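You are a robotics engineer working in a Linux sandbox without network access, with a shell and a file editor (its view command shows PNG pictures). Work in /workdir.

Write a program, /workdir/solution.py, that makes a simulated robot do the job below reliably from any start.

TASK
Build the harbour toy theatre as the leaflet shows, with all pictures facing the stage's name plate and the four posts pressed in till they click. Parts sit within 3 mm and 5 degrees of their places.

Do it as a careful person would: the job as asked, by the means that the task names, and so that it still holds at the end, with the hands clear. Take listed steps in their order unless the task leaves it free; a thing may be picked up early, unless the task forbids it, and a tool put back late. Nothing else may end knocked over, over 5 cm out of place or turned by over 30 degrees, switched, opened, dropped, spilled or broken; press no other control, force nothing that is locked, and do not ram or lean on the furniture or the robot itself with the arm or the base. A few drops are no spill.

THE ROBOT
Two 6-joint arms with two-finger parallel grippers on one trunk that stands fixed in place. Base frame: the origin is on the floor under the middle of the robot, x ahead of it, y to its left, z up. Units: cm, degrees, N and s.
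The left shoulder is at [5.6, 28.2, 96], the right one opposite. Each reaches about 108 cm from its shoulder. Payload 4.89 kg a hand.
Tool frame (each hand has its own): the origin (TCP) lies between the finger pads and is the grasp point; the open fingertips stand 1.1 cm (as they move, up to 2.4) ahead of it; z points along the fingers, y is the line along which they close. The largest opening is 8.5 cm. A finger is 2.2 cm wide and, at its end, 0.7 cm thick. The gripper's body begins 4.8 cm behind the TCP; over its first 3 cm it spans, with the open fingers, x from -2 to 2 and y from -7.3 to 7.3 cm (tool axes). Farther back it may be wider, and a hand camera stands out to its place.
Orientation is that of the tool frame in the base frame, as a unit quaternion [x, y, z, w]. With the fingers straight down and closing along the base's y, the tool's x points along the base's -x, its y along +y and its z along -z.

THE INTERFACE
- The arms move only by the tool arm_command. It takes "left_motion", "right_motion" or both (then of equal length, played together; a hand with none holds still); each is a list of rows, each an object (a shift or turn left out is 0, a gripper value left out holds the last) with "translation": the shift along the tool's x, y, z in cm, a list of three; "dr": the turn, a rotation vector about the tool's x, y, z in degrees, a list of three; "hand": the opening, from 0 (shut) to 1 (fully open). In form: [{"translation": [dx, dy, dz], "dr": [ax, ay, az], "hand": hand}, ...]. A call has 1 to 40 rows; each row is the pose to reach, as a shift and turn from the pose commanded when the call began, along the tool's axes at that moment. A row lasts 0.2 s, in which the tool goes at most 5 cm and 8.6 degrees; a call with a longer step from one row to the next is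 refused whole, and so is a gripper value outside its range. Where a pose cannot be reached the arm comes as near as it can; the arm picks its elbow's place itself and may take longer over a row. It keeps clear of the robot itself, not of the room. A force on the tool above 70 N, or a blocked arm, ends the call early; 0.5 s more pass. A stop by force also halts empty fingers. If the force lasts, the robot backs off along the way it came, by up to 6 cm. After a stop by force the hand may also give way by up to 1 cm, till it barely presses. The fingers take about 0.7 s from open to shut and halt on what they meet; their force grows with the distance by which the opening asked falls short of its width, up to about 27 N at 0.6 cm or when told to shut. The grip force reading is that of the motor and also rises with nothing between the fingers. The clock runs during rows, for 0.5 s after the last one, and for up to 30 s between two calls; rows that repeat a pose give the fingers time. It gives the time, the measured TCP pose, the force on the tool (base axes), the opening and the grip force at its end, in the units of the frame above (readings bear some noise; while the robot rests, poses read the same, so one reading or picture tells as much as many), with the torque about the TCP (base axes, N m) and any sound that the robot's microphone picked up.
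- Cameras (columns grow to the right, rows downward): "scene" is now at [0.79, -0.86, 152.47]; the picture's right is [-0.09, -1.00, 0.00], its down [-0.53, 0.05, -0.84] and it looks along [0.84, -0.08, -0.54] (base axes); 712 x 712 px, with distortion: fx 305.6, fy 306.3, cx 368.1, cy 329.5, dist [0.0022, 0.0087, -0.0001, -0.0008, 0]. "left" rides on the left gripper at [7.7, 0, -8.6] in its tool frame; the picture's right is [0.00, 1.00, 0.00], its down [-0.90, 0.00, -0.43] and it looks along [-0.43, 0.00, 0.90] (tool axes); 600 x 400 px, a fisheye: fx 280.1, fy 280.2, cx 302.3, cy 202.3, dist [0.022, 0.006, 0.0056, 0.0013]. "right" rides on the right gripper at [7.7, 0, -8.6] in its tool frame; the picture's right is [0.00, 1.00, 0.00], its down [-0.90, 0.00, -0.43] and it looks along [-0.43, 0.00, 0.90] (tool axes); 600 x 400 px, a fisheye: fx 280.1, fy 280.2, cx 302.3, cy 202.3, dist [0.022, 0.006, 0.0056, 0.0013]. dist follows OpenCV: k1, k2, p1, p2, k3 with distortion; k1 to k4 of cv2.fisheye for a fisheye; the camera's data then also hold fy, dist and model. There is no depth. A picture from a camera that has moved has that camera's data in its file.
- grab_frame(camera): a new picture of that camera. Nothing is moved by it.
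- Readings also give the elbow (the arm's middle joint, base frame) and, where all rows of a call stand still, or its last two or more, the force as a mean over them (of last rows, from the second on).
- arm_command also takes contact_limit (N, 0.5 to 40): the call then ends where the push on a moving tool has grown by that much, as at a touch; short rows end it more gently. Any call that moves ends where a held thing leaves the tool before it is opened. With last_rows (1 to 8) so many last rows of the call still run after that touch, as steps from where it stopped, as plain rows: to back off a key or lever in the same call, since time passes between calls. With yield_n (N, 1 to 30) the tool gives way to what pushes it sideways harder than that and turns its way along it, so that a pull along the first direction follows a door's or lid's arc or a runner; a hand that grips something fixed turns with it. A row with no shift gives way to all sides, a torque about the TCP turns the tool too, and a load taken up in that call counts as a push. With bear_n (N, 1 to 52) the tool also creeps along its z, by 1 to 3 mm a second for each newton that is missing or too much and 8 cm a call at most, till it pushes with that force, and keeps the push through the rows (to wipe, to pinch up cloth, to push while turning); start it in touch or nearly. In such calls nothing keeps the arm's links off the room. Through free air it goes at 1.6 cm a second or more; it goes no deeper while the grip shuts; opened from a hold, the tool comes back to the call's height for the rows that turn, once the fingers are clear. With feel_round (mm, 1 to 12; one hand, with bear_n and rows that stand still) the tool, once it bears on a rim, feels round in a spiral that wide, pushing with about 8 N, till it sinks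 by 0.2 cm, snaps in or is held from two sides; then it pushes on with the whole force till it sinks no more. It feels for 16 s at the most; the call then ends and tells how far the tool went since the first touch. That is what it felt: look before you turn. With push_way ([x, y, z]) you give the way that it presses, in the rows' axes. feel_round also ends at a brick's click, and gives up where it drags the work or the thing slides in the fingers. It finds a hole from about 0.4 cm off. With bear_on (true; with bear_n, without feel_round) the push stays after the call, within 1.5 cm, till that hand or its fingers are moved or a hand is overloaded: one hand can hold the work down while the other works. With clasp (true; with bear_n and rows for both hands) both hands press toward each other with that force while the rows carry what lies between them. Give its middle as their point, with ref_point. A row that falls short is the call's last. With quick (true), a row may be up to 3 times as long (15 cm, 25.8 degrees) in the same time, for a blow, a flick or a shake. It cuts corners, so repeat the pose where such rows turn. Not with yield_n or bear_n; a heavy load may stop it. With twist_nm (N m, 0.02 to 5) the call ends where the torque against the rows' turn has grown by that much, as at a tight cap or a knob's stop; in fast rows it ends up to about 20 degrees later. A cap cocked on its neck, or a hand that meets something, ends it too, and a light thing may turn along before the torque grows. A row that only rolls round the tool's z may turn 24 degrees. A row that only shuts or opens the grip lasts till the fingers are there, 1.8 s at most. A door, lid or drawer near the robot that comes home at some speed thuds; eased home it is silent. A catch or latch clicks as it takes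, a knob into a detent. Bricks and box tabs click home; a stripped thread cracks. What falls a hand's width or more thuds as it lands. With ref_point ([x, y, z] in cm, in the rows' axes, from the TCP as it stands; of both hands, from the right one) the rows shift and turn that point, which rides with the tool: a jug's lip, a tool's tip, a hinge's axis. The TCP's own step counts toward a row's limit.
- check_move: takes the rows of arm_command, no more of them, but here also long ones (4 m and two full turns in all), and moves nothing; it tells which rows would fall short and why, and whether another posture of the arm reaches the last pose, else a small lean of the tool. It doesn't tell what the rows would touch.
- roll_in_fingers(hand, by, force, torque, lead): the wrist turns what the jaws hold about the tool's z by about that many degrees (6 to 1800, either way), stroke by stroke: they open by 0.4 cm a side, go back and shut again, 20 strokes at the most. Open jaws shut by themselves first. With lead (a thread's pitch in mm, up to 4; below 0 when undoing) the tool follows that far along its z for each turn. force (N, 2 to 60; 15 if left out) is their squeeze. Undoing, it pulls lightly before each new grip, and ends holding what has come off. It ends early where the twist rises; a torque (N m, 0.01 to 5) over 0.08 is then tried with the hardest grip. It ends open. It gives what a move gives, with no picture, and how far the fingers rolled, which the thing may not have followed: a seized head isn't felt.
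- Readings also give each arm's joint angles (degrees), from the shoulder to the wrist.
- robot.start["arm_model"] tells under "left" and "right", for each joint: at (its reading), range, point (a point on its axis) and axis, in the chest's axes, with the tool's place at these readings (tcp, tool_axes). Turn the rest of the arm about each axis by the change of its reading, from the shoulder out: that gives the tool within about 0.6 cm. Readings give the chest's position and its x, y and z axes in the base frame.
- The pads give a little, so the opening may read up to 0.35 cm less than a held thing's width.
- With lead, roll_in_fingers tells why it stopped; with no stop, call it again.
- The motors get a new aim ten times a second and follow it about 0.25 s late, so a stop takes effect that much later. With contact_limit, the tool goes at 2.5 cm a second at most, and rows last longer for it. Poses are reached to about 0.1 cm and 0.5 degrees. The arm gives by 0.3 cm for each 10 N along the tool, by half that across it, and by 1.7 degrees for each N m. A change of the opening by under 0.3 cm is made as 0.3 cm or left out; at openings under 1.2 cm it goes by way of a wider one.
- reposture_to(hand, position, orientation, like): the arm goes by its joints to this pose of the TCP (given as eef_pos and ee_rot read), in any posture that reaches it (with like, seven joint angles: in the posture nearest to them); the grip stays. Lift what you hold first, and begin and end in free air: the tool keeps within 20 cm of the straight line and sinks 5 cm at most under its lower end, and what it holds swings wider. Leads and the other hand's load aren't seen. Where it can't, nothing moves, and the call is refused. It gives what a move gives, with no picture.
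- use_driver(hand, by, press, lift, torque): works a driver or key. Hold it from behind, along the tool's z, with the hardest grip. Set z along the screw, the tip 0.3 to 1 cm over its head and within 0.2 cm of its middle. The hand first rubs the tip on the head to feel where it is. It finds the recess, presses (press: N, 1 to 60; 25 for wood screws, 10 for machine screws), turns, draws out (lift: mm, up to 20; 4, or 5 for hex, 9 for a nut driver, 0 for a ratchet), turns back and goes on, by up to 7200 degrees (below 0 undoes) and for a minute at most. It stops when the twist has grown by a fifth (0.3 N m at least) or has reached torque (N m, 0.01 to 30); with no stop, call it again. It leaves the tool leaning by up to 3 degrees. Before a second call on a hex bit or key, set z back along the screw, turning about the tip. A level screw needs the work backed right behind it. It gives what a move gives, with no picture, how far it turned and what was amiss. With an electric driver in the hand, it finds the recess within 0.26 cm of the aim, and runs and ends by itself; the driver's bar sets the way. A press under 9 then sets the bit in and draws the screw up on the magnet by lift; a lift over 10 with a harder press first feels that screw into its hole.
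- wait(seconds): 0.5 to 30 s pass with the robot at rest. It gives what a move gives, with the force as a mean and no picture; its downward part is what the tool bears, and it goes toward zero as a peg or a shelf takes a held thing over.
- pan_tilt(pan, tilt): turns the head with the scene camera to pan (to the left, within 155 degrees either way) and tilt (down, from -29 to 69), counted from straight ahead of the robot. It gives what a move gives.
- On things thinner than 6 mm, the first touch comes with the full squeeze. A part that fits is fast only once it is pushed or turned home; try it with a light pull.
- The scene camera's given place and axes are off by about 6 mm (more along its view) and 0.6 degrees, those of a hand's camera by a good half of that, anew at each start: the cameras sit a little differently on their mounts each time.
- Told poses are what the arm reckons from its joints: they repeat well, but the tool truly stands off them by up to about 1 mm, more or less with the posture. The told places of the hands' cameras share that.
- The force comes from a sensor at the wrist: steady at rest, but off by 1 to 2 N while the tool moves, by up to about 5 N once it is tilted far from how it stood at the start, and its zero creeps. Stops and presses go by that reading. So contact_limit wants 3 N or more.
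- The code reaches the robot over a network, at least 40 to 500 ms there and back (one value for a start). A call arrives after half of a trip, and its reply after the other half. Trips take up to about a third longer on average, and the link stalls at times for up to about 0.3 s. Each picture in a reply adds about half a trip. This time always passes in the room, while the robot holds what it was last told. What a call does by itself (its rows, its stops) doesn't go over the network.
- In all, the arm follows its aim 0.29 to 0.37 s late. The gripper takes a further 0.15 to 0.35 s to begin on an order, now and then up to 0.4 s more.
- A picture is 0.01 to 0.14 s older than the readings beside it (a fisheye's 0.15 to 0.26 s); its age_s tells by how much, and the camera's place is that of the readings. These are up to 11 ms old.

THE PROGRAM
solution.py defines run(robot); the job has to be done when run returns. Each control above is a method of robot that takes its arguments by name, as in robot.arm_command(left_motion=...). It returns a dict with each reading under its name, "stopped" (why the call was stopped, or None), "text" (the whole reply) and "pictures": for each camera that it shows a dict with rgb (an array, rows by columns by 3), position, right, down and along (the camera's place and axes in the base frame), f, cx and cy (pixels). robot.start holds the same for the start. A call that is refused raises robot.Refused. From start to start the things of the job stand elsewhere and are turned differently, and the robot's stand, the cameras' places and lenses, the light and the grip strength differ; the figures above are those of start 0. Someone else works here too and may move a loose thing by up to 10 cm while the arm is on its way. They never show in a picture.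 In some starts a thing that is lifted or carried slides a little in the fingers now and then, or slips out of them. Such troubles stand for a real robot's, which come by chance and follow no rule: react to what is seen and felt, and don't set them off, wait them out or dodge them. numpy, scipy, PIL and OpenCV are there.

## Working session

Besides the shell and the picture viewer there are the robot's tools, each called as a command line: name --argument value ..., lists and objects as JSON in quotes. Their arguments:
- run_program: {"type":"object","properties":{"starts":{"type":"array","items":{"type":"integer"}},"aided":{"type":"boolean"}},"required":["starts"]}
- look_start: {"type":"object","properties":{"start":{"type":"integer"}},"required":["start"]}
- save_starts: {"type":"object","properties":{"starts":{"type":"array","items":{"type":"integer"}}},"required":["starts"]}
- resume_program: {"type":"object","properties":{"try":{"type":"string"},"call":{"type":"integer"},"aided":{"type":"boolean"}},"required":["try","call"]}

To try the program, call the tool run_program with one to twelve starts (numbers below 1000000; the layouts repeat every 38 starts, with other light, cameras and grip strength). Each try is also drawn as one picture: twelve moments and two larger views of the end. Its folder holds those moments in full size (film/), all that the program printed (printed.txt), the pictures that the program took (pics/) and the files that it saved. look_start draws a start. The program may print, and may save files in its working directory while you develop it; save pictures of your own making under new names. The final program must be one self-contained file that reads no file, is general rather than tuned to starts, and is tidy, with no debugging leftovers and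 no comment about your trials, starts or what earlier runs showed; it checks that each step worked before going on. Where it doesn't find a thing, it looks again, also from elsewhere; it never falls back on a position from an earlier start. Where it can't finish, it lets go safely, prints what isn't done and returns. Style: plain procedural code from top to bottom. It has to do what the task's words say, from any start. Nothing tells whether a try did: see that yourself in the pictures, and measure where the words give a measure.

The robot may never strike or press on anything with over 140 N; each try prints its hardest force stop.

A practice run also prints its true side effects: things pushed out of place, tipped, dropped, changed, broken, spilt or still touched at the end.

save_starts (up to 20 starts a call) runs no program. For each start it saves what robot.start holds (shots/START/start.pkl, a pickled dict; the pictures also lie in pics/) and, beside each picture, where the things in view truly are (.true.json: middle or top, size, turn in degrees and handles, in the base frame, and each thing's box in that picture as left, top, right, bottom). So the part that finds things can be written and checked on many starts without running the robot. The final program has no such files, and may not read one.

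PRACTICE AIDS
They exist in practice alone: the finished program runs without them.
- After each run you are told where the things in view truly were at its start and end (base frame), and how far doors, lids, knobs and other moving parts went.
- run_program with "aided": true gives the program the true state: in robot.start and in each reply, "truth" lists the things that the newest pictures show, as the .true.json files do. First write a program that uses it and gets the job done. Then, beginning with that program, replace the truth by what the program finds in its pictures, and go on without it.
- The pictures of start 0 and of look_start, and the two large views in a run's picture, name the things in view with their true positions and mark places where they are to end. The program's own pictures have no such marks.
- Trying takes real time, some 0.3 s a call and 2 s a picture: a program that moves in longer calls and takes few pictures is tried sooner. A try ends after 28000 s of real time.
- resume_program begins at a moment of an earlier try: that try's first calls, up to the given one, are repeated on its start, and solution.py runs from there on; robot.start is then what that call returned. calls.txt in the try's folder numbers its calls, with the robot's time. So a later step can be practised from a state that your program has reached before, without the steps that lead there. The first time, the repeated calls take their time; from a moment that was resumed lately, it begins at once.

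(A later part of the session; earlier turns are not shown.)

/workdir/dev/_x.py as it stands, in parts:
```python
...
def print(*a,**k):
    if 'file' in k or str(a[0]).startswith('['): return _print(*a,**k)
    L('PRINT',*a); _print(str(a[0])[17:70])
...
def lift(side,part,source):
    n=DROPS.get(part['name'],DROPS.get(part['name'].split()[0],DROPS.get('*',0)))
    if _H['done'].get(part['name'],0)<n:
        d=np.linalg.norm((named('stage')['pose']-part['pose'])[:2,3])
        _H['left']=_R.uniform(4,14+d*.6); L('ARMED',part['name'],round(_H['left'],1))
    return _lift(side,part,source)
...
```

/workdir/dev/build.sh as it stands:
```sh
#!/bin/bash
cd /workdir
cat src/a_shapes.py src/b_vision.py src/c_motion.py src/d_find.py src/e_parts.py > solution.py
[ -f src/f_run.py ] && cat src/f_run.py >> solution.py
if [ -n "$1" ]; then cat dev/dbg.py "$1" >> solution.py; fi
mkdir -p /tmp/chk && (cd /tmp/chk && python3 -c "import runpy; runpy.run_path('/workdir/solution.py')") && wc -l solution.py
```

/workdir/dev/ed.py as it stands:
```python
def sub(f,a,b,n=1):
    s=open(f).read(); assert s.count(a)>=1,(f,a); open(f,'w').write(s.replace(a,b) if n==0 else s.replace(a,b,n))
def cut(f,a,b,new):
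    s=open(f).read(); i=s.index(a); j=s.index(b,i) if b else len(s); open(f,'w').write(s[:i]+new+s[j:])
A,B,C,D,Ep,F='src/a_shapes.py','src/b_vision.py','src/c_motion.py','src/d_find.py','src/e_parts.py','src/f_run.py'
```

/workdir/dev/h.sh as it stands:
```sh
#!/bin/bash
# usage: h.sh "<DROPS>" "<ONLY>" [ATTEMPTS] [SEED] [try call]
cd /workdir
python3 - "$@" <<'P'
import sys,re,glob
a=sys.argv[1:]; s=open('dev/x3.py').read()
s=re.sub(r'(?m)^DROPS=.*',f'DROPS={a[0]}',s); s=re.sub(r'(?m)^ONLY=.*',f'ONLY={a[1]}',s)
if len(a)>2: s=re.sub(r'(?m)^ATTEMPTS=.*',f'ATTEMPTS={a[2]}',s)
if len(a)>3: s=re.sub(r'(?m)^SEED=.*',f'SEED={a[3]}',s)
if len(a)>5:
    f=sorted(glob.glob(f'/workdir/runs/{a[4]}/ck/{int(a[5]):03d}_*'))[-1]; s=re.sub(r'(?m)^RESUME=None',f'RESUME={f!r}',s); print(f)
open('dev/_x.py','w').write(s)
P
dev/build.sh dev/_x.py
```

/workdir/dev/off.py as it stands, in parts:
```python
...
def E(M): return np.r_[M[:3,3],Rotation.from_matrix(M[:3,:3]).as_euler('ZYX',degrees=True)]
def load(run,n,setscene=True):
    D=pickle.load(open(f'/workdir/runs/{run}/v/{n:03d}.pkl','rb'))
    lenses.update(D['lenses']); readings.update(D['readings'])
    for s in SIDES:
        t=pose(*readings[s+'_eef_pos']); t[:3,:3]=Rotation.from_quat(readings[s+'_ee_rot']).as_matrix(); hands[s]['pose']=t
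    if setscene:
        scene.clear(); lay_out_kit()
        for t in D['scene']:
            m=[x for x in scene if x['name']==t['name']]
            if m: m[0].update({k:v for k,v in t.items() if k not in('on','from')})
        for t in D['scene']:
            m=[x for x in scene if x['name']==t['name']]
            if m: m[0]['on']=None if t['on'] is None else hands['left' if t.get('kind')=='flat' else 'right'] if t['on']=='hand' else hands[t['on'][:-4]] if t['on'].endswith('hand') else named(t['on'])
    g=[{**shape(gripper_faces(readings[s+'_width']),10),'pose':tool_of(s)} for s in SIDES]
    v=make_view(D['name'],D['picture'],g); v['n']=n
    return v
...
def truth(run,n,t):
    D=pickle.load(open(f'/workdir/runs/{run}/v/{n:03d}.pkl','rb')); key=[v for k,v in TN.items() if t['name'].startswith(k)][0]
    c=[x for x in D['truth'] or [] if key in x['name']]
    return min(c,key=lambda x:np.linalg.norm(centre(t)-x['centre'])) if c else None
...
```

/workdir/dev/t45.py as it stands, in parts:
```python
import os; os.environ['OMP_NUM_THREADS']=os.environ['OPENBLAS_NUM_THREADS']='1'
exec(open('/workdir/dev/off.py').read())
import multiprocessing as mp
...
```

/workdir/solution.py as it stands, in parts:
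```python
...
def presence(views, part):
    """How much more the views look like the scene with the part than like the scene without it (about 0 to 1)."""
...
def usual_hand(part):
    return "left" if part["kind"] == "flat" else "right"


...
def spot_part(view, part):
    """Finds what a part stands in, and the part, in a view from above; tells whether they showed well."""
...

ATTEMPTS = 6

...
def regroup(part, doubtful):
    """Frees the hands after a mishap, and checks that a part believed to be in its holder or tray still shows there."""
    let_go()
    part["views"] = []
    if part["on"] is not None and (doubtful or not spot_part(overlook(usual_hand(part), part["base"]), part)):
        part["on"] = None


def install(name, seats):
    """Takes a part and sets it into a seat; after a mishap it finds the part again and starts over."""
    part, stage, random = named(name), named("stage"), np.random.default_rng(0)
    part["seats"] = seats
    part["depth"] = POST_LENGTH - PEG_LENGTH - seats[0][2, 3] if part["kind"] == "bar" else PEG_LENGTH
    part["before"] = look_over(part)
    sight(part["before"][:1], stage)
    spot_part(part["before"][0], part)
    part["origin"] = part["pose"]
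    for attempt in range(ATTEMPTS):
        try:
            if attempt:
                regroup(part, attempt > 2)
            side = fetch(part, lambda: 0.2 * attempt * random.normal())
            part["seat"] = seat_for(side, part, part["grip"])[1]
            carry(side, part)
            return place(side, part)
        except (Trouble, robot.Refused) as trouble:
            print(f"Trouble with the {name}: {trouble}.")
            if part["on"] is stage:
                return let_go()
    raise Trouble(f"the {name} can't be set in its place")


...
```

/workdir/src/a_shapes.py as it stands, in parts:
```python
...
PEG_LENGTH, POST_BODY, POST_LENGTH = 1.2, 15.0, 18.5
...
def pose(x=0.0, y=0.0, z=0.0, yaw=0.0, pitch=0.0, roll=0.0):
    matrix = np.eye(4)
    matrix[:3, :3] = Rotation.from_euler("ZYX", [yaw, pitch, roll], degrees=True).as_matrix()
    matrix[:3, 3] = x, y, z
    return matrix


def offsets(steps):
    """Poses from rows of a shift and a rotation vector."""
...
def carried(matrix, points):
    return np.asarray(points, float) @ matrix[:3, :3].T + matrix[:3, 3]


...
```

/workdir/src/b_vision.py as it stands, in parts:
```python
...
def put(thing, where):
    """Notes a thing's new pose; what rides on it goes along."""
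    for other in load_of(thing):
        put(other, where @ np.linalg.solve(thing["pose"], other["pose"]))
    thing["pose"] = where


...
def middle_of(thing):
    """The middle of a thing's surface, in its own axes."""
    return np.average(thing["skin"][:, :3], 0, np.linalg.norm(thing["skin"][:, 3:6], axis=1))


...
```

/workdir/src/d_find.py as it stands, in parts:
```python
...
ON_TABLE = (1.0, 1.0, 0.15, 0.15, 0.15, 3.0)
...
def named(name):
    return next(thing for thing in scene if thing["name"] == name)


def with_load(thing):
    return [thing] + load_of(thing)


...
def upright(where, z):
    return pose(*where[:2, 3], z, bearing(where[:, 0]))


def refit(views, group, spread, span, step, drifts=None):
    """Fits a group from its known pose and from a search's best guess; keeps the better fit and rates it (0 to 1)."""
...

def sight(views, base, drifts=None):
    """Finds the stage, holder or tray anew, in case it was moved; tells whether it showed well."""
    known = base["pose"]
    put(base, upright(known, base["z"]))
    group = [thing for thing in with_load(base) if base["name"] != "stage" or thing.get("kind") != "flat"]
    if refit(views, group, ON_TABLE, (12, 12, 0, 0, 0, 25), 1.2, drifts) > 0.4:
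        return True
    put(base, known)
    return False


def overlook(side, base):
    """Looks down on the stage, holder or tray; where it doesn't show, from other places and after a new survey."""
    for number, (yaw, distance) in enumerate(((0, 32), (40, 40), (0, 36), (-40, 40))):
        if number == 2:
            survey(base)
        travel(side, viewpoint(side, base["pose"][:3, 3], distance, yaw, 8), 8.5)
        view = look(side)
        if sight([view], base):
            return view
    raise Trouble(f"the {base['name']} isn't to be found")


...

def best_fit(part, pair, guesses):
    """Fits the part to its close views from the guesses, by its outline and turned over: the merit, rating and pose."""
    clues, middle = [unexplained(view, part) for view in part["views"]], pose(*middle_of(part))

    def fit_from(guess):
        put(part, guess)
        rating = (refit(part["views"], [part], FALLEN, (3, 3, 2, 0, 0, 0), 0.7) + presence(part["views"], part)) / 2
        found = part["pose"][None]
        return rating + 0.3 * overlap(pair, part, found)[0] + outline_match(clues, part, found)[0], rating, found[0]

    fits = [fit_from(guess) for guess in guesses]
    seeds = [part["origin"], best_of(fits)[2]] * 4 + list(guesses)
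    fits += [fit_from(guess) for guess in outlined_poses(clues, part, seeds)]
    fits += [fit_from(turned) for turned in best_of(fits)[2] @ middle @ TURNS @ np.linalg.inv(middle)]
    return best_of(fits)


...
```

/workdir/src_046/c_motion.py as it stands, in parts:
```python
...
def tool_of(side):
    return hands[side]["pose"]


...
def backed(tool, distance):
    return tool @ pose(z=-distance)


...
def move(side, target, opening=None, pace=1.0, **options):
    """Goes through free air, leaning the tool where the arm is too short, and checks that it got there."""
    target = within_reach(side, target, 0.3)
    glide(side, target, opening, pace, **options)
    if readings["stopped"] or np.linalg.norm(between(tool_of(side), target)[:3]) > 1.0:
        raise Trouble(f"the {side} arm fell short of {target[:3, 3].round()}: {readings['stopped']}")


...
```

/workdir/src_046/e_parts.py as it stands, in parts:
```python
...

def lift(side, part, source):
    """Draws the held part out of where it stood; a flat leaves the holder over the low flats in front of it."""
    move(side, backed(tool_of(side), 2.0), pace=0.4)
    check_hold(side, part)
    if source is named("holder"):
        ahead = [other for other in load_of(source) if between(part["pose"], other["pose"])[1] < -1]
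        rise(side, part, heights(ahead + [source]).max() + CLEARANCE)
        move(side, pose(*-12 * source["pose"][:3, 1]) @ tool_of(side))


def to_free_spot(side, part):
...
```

```bash
cd /workdir; python3 - <<'E'
exec(open('/workdir/dev/ed.py').read())
cut(Ep,'def lift(side, part, source):','    move(side, backed(tool_of(side), 2.0), pace=0.4)','''def lift(side, part, source):
    """Draws the held part out of where it stood.

    A leaning post is stood upright first, lest it jam in a hole; a flat leaves the holder over the low flats.
    """
    if source is None and part["kind"] == "post" and part["pose"][2, 2] > 0.9:
        foot = pose(*carried(part["pose"], (0, 0, PEG_LENGTH / 2)))
        turn = offsets(np.r_[0, 0, 0, np.degrees(np.cross(part["pose"][:3, 2], (0, 0, 1)))])
        move(side, foot @ turn @ np.linalg.solve(foot, tool_of(side)), pace=0.4)
''')
cut(D,'def sight(','def overlook(','''def sight(views, base, drifts=None):
    """Finds the stage, holder or tray anew, in case it or its load was moved; tells whether it showed well."""
    known = base["pose"]
    group = [thing for thing in with_load(base) if base["name"] != "stage" or thing.get("kind") != "flat"]
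    for things, least in ((group, 0.4), ([base], 0.5)):
        put(base, upright(known, base["z"]))
        if refit(views, things, ON_TABLE, (12, 12, 0, 0, 0, 25), 1.2, drifts) > least:
            return True
    put(base, known)
    return False


''')
sub(D,'''def best_fit(''','''def is_taken(part):
    """Whether a like part is known to be just where this one is thought to be."""
    twins = [other for other in scene if other is not part and other["name"].split()[0] == part["name"].split()[0]]
    return any(np.linalg.norm(carried(twin["pose"] - part["pose"], middle_of(part))) < 0.6 for twin in twins)


def best_fit(''')
sub(D,'''        found = part["pose"][None]
''','''        rating, found = rating - is_taken(part), part["pose"][None]
''')
E
cat > dev/t46.py <<'E'
exec(open('/workdir/dev/off.py').read())
run='047_start114'
for n in sorted(int(f[:3]) for f in os.listdir(f'/workdir/runs/{run}/v')):
    if 618<n<652:
        v=load(run,n); t=named('tray'); P=t['pose']; o=f"{n} {v['name']} {E(P)[:4]}"
        if v['name']=='scene': continue
        for g in (with_load(t),[t]):
            put(t,P); r=refit([v],g,ON_TABLE,(12,12,0,0,0,25),1.2); o+=f" | {r:.2f} {E(t['pose'])[:4]}"
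        print(o,(truth(run,n,t) or {}).get('centre'))
E
python3 dev/t46.py
```

```text
620 right [ 86.53 -33.44  74.   -89.81] | 0.13 [ 84.39 -31.02  74.   -85.46] | 0.75 [ 82.37 -37.84  74.01 -90.15] [82.4, -38.1, 74.8]
623 right [ 86.53 -33.44  74.   -89.81] | 0.22 [ 84.31 -29.52  73.71 -84.58] | 0.71 [ 82.45 -37.95  74.28 -90.3 ] [82.4, -38.1, 74.8]
625 right [ 86.53 -33.44  74.   -89.81] | 0.21 [ 84.27 -29.58  74.03 -84.7 ] | 0.75 [ 82.46 -37.91  74.27 -90.35] [82.4, -38.1, 74.8]
627 right [ 86.53 -33.44  74.   -89.81] | 0.12 [ 84.22 -35.13  73.6  -95.32] | 0.73 [ 82.44 -37.91  74.27 -90.34] [82.4, -38.1, 74.8]
630 right [ 86.53 -33.44  74.   -89.81] | 0.22 [ 84.27 -29.64  74.   -84.44] | 0.79 [ 82.46 -38.    74.1  -90.25] [82.4, -38.1, 74.8]
632 right [ 86.53 -33.44  74.   -89.81] | 0.16 [ 83.78 -35.09  73.91 -96.44] | 0.75 [ 82.48 -38.15  74.24 -90.17] [82.4, -38.1, 74.8]
637 right [ 66.84 -38.37  73.95 -94.82] | 0.22 [ 67.14 -37.61  73.97 -94.35] | 0.16 [ 75.55 -38.03  74.12 -90.22] [82.4, -38.1, 74.8]
639 right [ 66.84 -38.37  73.95 -94.82] | 0.25 [ 67.05 -37.85  74.17 -90.31] | 0.17 [ 75.13 -37.89  74.19 -90.11] [82.4, -38.1, 74.8]
642 right [ 66.84 -38.37  73.95 -94.82] | 0.20 [ 67.15 -37.59  74.01 -94.32] | 0.13 [ 75.62 -38.02  74.1  -90.27] [82.4, -38.1, 74.8]
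644 right [ 66.84 -38.37  73.95 -94.82] | 0.25 [ 67.05 -38.15  74.11 -90.24] | 0.17 [ 75.4  -38.18  74.14 -90.21] [82.4, -38.1, 74.8]
649 right [ 66.77 -38.75  73.95 -95.46] | 0.19 [ 66.94 -38.97  73.94 -96.68] | 0.18 [ 75.51 -38.05  74.11 -90.21] [82.4, -38.1, 74.8]
651 right [ 66.77 -38.75  73.95 -95.46] | 0.23 [ 67.11 -39.44  73.94 -90.51] | 0.16 [ 75.45 -37.89  74.19 -90.22] [82.4, -38.1, 74.8]
```

```bash
cd /workdir; python3 - <<'E'
exec(open('/workdir/dev/ed.py').read())
cut(Ep,'    if part["on"] is not None and (doubtful','def install(','''    if part["on"] is not None:
        view = overlook(usual_hand(part), part["base"])
        if doubtful or not spot_part(view, part) or presence([view], part) < 0.2:
            part["on"] = None


''')
sub(Ep,"ATTEMPTS = 6","ATTEMPTS = 8")
E
dev/build.sh; awk 'length>120' solution.py; dev/h.sh "{'post 2':1,'post 3':1,'rail 2':1,'sunburst beam':2,'plain beam':1}" "[9,10,11,12,13,14,16,18,19]" 8 2
```

```text
1996 solution.py
2186 solution.py
```

run_program --starts '[125,126,127,128]' --aided true

```text
start 125: the program ran to its end; ended at 1407 s after 474 calls; force stops 0; side effects: none; picture: runs/048_start125/film.png
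truly, at the start (base frame, cm): toy theatre stage middle [87.4, 2.4, 75.0], turned -94.0 degrees; low wave flat middle [79.8, 29.8, 76.8], turned -79.0 degrees; sailing boat flat middle [86.7, 31.1, 80.5], turned -79.0 degrees; high wave flat middle [76.4, 29.1, 78.0], turned -79.0 degrees; harbour houses flat middle [83.2, 30.5, 79.9], turned -79.0 degrees; lighthouse hill flat middle [90.1, 31.8, 81.7], turned -79.0 degrees; night sky flat middle [93.6, 32.5, 82.4], turned -79.0 degrees; blue side rail middle [82.2, -26.9, 74.8], turned -94.0 degrees; blue side rail middle [86.8, -26.2, 74.8], turned -94.0 degrees; plain back beam middle [92.1, -29.4, 74.8], turned -93.0 degrees; sunburst front beam middle [97.1, -29.6, 76.6], turned -93.0 degrees; red theatre post middle [77.1, -19.7, 83.7], turned -93.0 degrees; red theatre post middle [76.9, -25.7, 83.7], turned -93.0 degrees; red theatre post middle [76.6, -31.7, 83.7], turned -93.0 degrees; red theatre post middle [76.3, -37.7, 83.7], turned -93.0 degrees; scenery holder middle [85.0, 30.8, 74.9], turned -79.0 degrees
truly, at the end (base frame, cm): toy theatre stage middle [65.0, -2.1, 75.0], turned -96.0 degrees; low wave flat middle [79.8, 29.8, 76.8], turned -79.0 degrees; sailing boat flat middle [86.7, 31.1, 80.5], turned -79.0 degrees; high wave flat middle [76.4, 29.1, 78.0], turned -79.0 degrees; harbour houses flat middle [83.2, 30.5, 79.9], turned -79.0 degrees; lighthouse hill flat middle [90.1, 31.8, 81.7], turned -79.0 degrees; night sky flat middle [93.6, 32.5, 82.4], turned -79.0 degrees; blue side rail middle [66.0, 8.3, 91.5], turned -6.0 degrees; blue side rail middle [63.9, -12.5, 91.5], turned 175.0 degrees; plain back beam middle [70.7, -2.6, 92.4], turned -96.0 degrees; sunburst front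 beam middle [59.3, -1.4, 94.2], turned -96.0 degrees; red theatre post middle [60.3, 9.0, 84.1], turned -96.0 degrees; red theatre post middle [71.8, 7.8, 84.1], turned -111.0 degrees; red theatre post middle [58.2, -11.9, 84.1], turned 85.0 degrees; red theatre post middle [69.8, -13.1, 84.1], turned 89.0 degrees
post 2: the right arm fell short of [ 77. -26. 112.]:
post 3: the right arm fell short of [ 77. -31. 112.]:
rail 2: the right arm fell short of [ 87. -26. 100.]:
sunburst beam: the right arm fell short of [ 59.  -1.
sunburst beam: the right arm fell short of [ 80. -12.
plain beam: the right arm fell short of [ 71.  -2. 10
[474] DONE

start 126: the program ran to its end; ended at 1373 s after 451 calls; force stops 0; side effects: none; picture: runs/048_start126/film.png
truly, at the start (base frame, cm): toy theatre stage middle [78.8, -1.0, 75.0], turned 138.0 degrees; low wave flat middle [80.7, 26.2, 76.8], turned -87.0 degrees; sailing boat flat middle [87.7, 26.5, 80.5], turned -87.0 degrees; high wave flat middle [77.2, 26.1, 78.0], turned -87.0 degrees; harbour houses flat middle [84.2, 26.4, 79.9], turned -87.0 degrees; lighthouse hill flat middle [91.2, 26.7, 81.7], turned -87.0 degrees; night sky flat middle [94.7, 26.8, 82.4], turned -87.0 degrees; blue side rail middle [81.9, -31.5, 74.8], turned -91.0 degrees; blue side rail middle [86.9, -35.5, 74.8], turned -89.0 degrees; plain back beam middle [91.9, -33.5, 74.8], turned -90.0 degrees; sunburst front beam middle [96.9, -33.5, 76.6], turned -90.0 degrees; red theatre post middle [76.5, -24.5, 83.7], turned -90.0 degrees; red theatre post middle [76.5, -30.5, 83.7], turned -90.0 degrees; red theatre post middle [76.5, -36.5, 83.7], turned -90.0 degrees; red theatre post middle [76.5, -42.5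, 83.7], turned -90.0 degrees; theatre frame tray middle [86.5, -33.5, 74.8], turned -90.0 degrees
truly, at the end (base frame, cm): toy theatre stage middle [64.5, -2.9, 75.0], turned 138.0 degrees; low wave flat middle [80.7, 26.2, 76.8], turned -87.0 degrees; sailing boat flat middle [87.7, 26.5, 80.5], turned -87.0 degrees; high wave flat middle [77.2, 26.1, 78.0], turned -87.0 degrees; harbour houses flat middle [84.2, 26.4, 79.9], turned -87.0 degrees; lighthouse hill flat middle [91.2, 26.7, 81.7], turned -87.0 degrees; night sky flat middle [94.7, 26.8, 82.4], turned -87.0 degrees; blue side rail middle [72.3, -9.9, 91.5], turned 48.0 degrees; blue side rail middle [56.8, 4.2, 91.5], turned 48.0 degrees; plain back beam middle [60.7, -7.2, 92.4], turned 138.0 degrees; sunburst front beam middle [68.4, 1.4, 94.2], turned 138.0 degrees; red theatre post middle [60.6, 8.5, 84.1], turned -32.0 degrees; red theatre post middle [52.8, -0.2, 84.1], turned -44.0 degrees; red theatre post middle [76.2, -5.6, 84.1], turned 132.0 degrees; red theatre post middle [68.5, -14.2, 84.1], turned 150.0 degrees
post 2: the right arm fell short of [ 76. -30. 112.]:
post 3: the right arm fell short of [ 76. -36. 112.]:
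rail 2: the right arm fell short of [ 87. -35. 100.]:
sunburst beam: the right arm fell short of [ 69.   2.
sunburst beam: the right arm fell short of [ 81. -23.
plain beam: the right arm fell short of [ 61.  -7. 10
[451] DONE

start 127: the program ran to its end; ended at 2010 s after 549 calls; force stops 0; side effects: none; picture: runs/048_start127/film.png
truly, at the start (base frame, cm): toy theatre stage middle [84.2, -8.2, 75.0], turned -30.0 degrees; low wave flat middle [80.6, 19.9, 76.8], turned -97.0 degrees; sailing boat flat middle [87.5, 19.1, 80.5], turned -97.0 degrees; high wave flat middle [77.1, 20.3, 78.0], turned -97.0 degrees; harbour houses flat middle [84.0, 19.5, 79.9], turned -97.0 degrees; lighthouse hill flat middle [91.0, 18.7, 81.7], turned -97.0 degrees; night sky flat middle [94.5, 18.3, 82.4], turned -97.0 degrees; blue side rail middle [81.8, -37.1, 74.8], turned -92.0 degrees; blue side rail middle [86.8, -41.2, 74.8], turned -90.0 degrees; plain back beam middle [91.8, -39.3, 74.8], turned -91.0 degrees; sunburst front beam middle [96.8, -39.4, 76.6], turned -91.0 degrees; red theatre post middle [76.6, -30.0, 83.7], turned -91.0 degrees; red theatre post middle [76.5, -36.0, 83.7], turned -91.0 degrees; red theatre post middle [76.3, -42.0, 83.7], turned -91.0 degrees; red theatre post middle [76.2, -48.0, 83.7], turned -91.0 degrees; theatre frame tray middle [86.4, -39.2, 74.8], turned -91.0 degrees
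truly, at the end (base frame, cm): toy theatre stage middle [64.3, -3.0, 75.0], turned -30.0 degrees; low wave flat middle [80.6, 19.9, 76.8], turned -97.0 degrees; sailing boat flat middle [87.5, 19.1, 80.5], turned -97.0 degrees; high wave flat middle [77.1, 20.3, 78.0], turned -97.0 degrees; harbour houses flat middle [84.0, 19.5, 79.9], turned -97.0 degrees; lighthouse hill flat middle [91.0, 18.7, 81.7], turned -97.0 degrees; night sky flat middle [94.5, 18.3, 82.4], turned -97.0 degrees; blue side rail middle [55.2, 2.2, 91.5], turned 60.0 degrees; blue side rail middle [73.4, -8.3, 91.5], turned -120.0 degrees; plain back beam middle [67.2, 2.0, 92.4], turned 150.0 degrees; sunburst front beam middle [61.4, -8.0, 94.2], turned -30.0 degrees; red theatre post middle [58.1, 7.3, 84.1], turned -30.0 degrees; red theatre post middle [52.3, -2.7, 84.1], turned -85.0 degrees; red theatre post middle [76.3, -3.3, 84.1], turned 27.0 degrees; red theatre post middle [70.4, -13.3, 84.1], turned 150.0 degrees
post 2: the right arm fell short of [ 52.  -3. 112.]:
post 3: the right arm fell short of [ 76.  -3. 112.]:
rail 2: the right arm fell short of [ 87. -41. 100.]:
sunburst beam: the right arm fell short of [ 96. -39.
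sunburst beam: the fingers don't feel the sunburst be
sunburst beam: the fingers don't feel the sunburst be
sunburst beam: the fingers don't feel the sunburst be
sunburst beam: the fingers don't feel the sunburst be
sunburst beam: the right arm fell short of [ 97. -29.
plain beam: the right arm fell short of [ 67.   2. 10
[549] DONE

start 128: the program ran to its end; ended at 1444 s after 501 calls; force stops 0; side effects: none; picture: runs/048_start128/film.png
truly, at the start (base frame, cm): toy theatre stage middle [86.7, -7.3, 75.0], turned -148.0 degrees; low wave flat middle [79.9, 21.3, 76.8], turned -90.0 degrees; sailing boat flat middle [86.9, 21.4, 80.5], turned -90.0 degrees; high wave flat middle [76.4, 21.3, 78.0], turned -90.0 degrees; harbour houses flat middle [83.4, 21.4, 79.9], turned -90.0 degrees; lighthouse hill flat middle [90.4, 21.4, 81.7], turned -90.0 degrees; night sky flat middle [93.9, 21.4, 82.4], turned -90.0 degrees; blue side rail middle [81.9, -36.5, 74.8], turned -91.0 degrees; blue side rail middle [86.9, -40.5, 74.8], turned -89.0 degrees; plain back beam middle [91.9, -38.5, 74.8], turned -90.0 degrees; sunburst front beam middle [96.9, -38.5, 76.6], turned -90.0 degrees; red theatre post middle [76.5, -29.5, 83.7], turned -90.0 degrees; red theatre post middle [76.5, -35.5, 83.7], turned -90.0 degrees; red theatre post middle [76.5, -41.5, 83.7], turned -90.0 degrees; red theatre post middle [76.5, -47.5, 83.7], turned -90.0 degrees; theatre frame tray middle [86.5, -38.5, 74.8], turned -90.0 degrees
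truly, at the end (base frame, cm): toy theatre stage middle [64.4, -3.2, 75.0], turned -148.0 degrees; low wave flat middle [79.9, 21.3, 76.8], turned -90.0 degrees; sailing boat flat middle [86.9, 21.4, 80.5], turned -90.0 degrees; high wave flat middle [76.4, 21.3, 78.0], turned -90.0 degrees; harbour houses flat middle [83.4, 21.4, 79.9], turned -90.0 degrees; lighthouse hill flat middle [90.4, 21.4, 81.7], turned -90.0 degrees; night sky flat middle [93.9, 21.4, 82.4], turned -90.0 degrees; blue side rail middle [73.4, 2.4, 91.5], turned -58.0 degrees; blue side rail middle [55.5, -8.7, 91.5], turned 122.0 degrees; plain back beam middle [67.5, -8.2, 92.4], turned 32.0 degrees; sunburst front beam middle [61.5, 1.7, 94.2], turned -148.0 degrees; red theatre post middle [52.5, -3.8, 84.1], turned 32.0 degrees; red theatre post middle [70.3, 7.2, 84.1], turned -137.0 degrees; red theatre post middle [58.5, -13.7, 84.1], turned 42.0 degrees; red theatre post middle [76.4, -2.7, 84.1], turned 32.0 degrees
post 2: the right arm fell short of [ 70.   7. 112.]:
post 3: the right arm fell short of [ 59. -14. 112.]:
rail 2: the right arm fell short of [ 55.  -9. 100.]:
sunburst beam: the right arm fell short of [ 61.   2.
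sunburst beam: the right arm fell short of [ 91. -45.
plain beam: the right arm fell short of [ 92. -39. 10
[501] DONE
```

```bash
cd /workdir && cp -r src src_048 && cat dev/build.sh && dev/build.sh && wc -l solution.py && awk 'length>120' solution.py | wc -l && python -m pyflakes solution.py 2>&1 | head; sed -n 1,200p solution.py
```

```text
#!/bin/bash
cd /workdir
cat src/a_shapes.py src/b_vision.py src/c_motion.py src/d_find.py src/e_parts.py > solution.py
[ -f src/f_run.py ] && cat src/f_run.py >> solution.py
if [ -n "$1" ]; then cat dev/dbg.py "$1" >> solution.py; fi
mkdir -p /tmp/chk && (cd /tmp/chk && python3 -c "import runpy; runpy.run_path('/workdir/solution.py')") && wc -l solution.py
1996 solution.py
1996 solution.py
0
python3.13: No module named pyflakes
"""Builds the harbour toy theatre: six flats, four posts, two rails and two beams, in the leaflet's order.

Every thing is a small model of coloured faces that is matched to the pictures. Poses are 4 x 4 matrices in the
base frame; lengths are in cm and angles in degrees.
"""
import itertools

import cv2
import numpy as np
from scipy.spatial import KDTree
from scipy.spatial.transform import Rotation

TABLE_Z = 74.0
STAGE_HEIGHT = 2.0
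SLOT_PITCH, SLOT_DEPTH = 2.1, 1.2
HOLE_X, HOLE_Y = 10.5, 5.8
PEG_LENGTH, POST_BODY, POST_LENGTH = 1.2, 15.0, 18.5
BAR_HEIGHT = 0.9
CAMERA_IN_TOOL = np.array([7.7, 0.0, -8.6])

GREY, NAVY = (100, 105, 100), (42, 50, 75)
WOOD, PINE, OAK = (225, 190, 110), (205, 165, 100), (165, 118, 62)
DARK, RIM, BACK, WHITE = (22, 18, 16), (105, 70, 45), (150, 115, 75), (190, 178, 150)
RED, GOLD, YELLOW, ROOF = (165, 32, 28), (205, 150, 45), (185, 145, 20), (120, 28, 18)
HIDDEN = (np.nan,) * 3


# ---------------------------------------------------------------- poses

def pose(x=0.0, y=0.0, z=0.0, yaw=0.0, pitch=0.0, roll=0.0):
    matrix = np.eye(4)
    matrix[:3, :3] = Rotation.from_euler("ZYX", [yaw, pitch, roll], degrees=True).as_matrix()
    matrix[:3, 3] = x, y, z
    return matrix


def offsets(steps):
    """Poses from rows of a shift and a rotation vector."""
    steps = np.asarray(steps, float)
    matrix = np.zeros(steps.shape[:-1] + (4, 4))
    matrix[..., :3, :3] = Rotation.from_rotvec(steps[..., 3:], degrees=True).as_matrix()
    matrix[..., :3, 3] = steps[..., :3]
    matrix[..., 3, 3] = 1
    return matrix


def between(first, second):
    """The shift and rotation vector, in the first pose's axes, that lead to the second."""
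    matrix = np.linalg.solve(first, second)
    return np.r_[matrix[:3, 3], Rotation.from_matrix(matrix[:3, :3]).as_rotvec(degrees=True)]


def carried(matrix, points):
    return np.asarray(points, float) @ matrix[:3, :3].T + matrix[:3, 3]


def best_of(candidates):
    """The candidate with the highest merit; each is a tuple that begins with its merit."""
    return max(candidates, key=lambda candidate: candidate[0])


def unit(vectors):
    return vectors / np.maximum(np.linalg.norm(vectors, axis=-1, keepdims=True), 1e-12)


def wrapped(angle, middle=0.0, period=360.0):
    return (angle - middle + period / 2) % period - period / 2 + middle


def bearing(vector):
    return np.degrees(np.arctan2(vector[1], vector[0]))


def level(angle):
    return np.array([np.cos(np.radians(angle)), np.sin(np.radians(angle)), 0.0])


# ---------------------------------------------------------------- shapes

LYING, STANDING, SIDEWAYS = pose(), pose(roll=90), pose(yaw=90, roll=90)
TURNS = np.array([pose(), pose(yaw=180), pose(pitch=180), pose(roll=180), pose(roll=45), pose(roll=-45)])


def rectangle(left, right, low, high):
    return [(left, low), (right, low), (right, high), (left, high)]


def disc(x, y, radius, corners=12):
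    return [np.array([x, y]) + radius * level(360 * (i + 0.5) / corners)[:2] for i in range(corners)]


def paint(outline, height, colour, plane=LYING):
    """One face from an anticlockwise outline, as a list of (corners, colour)."""
    return [(carried(plane, [(a, b, height) for a, b in outline]), colour)]


def prism(outline, low, high, colour, plane=LYING, top=None, bottom=None):
    lower, upper = (carried(plane, [(a, b, c) for a, b in outline]) for c in (low, high))
    sides = [(np.array([lower[i - 1], lower[i], upper[i], upper[i - 1]]), colour) for i in range(len(outline))]
    return sides + [(upper, top or colour), (lower[::-1], bottom or colour)]


def inside(outline, u, v):
    (u0, v0), (u1, v1) = outline.T[:, :, None], np.roll(outline, 1, 0).T[:, :, None]
    return (((v0 > v) != (v1 > v)) & (u < u0 + (v - v0) * (u1 - u0) / (v1 - v0 + 1e-12))).sum(0) % 2 == 1


def skin_of(face, spacing):
    """Rows of points spread over a face, each with its outward normal times its area, and its colour."""
    basis, height, outline, colour = face
    counts = np.ceil(np.ptp(outline, axis=0) / spacing).clip(1).astype(int)
    cell = np.ptp(outline, axis=0) / counts
    grid = outline.min(0) + (np.indices(counts).reshape(2, -1).T + 0.5) * cell
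    points = grid[inside(outline, *grid.T)] @ basis[:2] + height * basis[2]
    return np.c_[points, np.tile(np.r_[basis[2] * cell.prod(), colour], (len(points), 1))]


def along_edge(start, end, spacing):
    """Rows of points spread along an edge, each with the span that it stands for."""
    count = int(np.ceil(np.linalg.norm(end - start) / spacing))
    return [np.r_[start + (end - start) * (i + 0.5) / count, (end - start) / count] for i in range(count)]


def shape(faces, spacing=0.6):
    """Prepares faces for ray casting, and samples them, their edges, and each face's rim with that face's normal."""
    prepared, edges, rims = [], {}, []
    for corners, colour in faces:
        following = np.roll(corners, -1, 0)
        normal = unit(np.cross(corners, following).sum(0))
        first = unit(corners[1] - corners[0])
        basis = np.array([first, np.cross(normal, first), normal])
        prepared.append((basis, corners[0] @ normal, corners @ basis[:2].T, colour))
        for a, b in zip(corners, following):
            rows = edges[frozenset((tuple(a.round(3)), tuple(b.round(3))))] = along_edge(a, b, spacing)
            rims += [np.r_[row, normal] for row in rows]
    rows = np.array(list(itertools.chain(*edges.values())))
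    skin = np.concatenate([skin_of(face, spacing) for face in prepared])
    return {"faces": prepared, "points": rows[:, :3], "spans": rows[:, 3:], "rims": np.array(rims), "skin": skin,
            "colours": np.unique(skin[:, 6:], axis=0)}


def flat_faces(skyline, colour, patches=()):
    """A flat with its origin in the middle of its lower edge and its picture toward -y."""
    faces = prism([(-8.5, 0), (8.5, 0)] + list(skyline)[::-1], -0.2, 0.2, RIM, STANDING, colour, BACK)
    for layer, (outline, tint) in enumerate(patches):
        faces += paint(outline, 0.201 + layer * 1e-4, tint, STANDING)
    return faces


def wavy(mean, swing, crest, period, slope=0.0):
    xs = np.linspace(-8.5, 8.5, 25)
    return list(zip(xs, mean + slope * xs + swing * np.cos(2 * np.pi * (xs - crest) / period)))


def lines_below(skyline, drops, colour):
    """Painted lines that follow a skyline."""
    return [([(x, z - drop - 0.12) for x, z in skyline] + [(x, z - drop + 0.12) for x, z in skyline[::-1]], colour)
            for drop in drops]


def wave_faces(skyline, colour, drops, foam):
    return flat_faces(skyline, colour, lines_below(skyline, drops, foam))


def boat_faces():
    hull = [(-5.8, 2.8), (0.6, 2.8), (1.9, 5.6), (-7.0, 5.6)]
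    jib, mainsail = [(-6.3, 6.05), (-2.85, 6.05), (-2.85, 10.6)], [(-2.45, 6.05), (1.5, 6.05), (-2.45, 11.5)]
    faces = flat_faces([(-8.5, 3.2), (8.5, 3.2)], (25, 85, 115))
    for outline, colour in ((hull, RED), (jib, WHITE), (mainsail, RED), (rectangle(-2.85, -2.45, 5.6, 11.8), NAVY)):
        faces += prism(outline, -0.2, 0.202, RIM, STANDING, colour, BACK)
    return faces


def houses_faces():
    skyline, patches = [(-8.5, 6.6), (-1.9, 6.6)], []
    for left, eaves, colour in ((-1.9, 7.4, YELLOW), (0.7, 8.8, WHITE), (3.3, 8.0, (180, 100, 12)), (5.9, 9.4, YELLOW)):
        roof = [(left, eaves), (left + 1.3, eaves + 1.3), (left + 2.6, eaves)]
        skyline += roof
        patches += [(rectangle(left, left + 2.6, 1.0, eaves), colour), (roof[::-1], ROOF)]
    return flat_faces(skyline, (165, 125, 55), patches)


def lighthouse_faces():
    def storey(low, high):
        below, above = (1.1 - (h - 9.0) * 0.095 for h in (low, high))
        return [(-5.7 - below, low), (-5.7 + below, low), (-5.7 + above, high), (-5.7 - above, high)]

    faces = wave_faces(wavy(8.8, 1.2, -5.0, 20.4), (45, 100, 30), [0.9], (80, 125, 42))
    faces += prism(storey(9.0, 13.2), -0.2, 0.202, RIM, STANDING, WHITE, BACK)
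    faces += prism([(-6.5, 13.2), (-4.9, 13.2), (-5.7, 14.3)], -0.2, 0.202, RIM, STANDING, RED, BACK)
    for low in (9.84, 11.52):
        faces += paint(storey(low, low + 0.84), 0.203, RED, STANDING)
    return faces


def stage_faces():
    """The stage with its origin in the middle of its top and its name plate toward -y."""
    faces = prism(rectangle(-12.5, 12.5, -7.5, 7.5), -STAGE_HEIGHT, 0, NAVY)
    faces += prism(rectangle(-8.6, 8.6, -7.501, 7.501), -SLOT_DEPTH, 0.001, WOOD)
    for slot in range(6):
```

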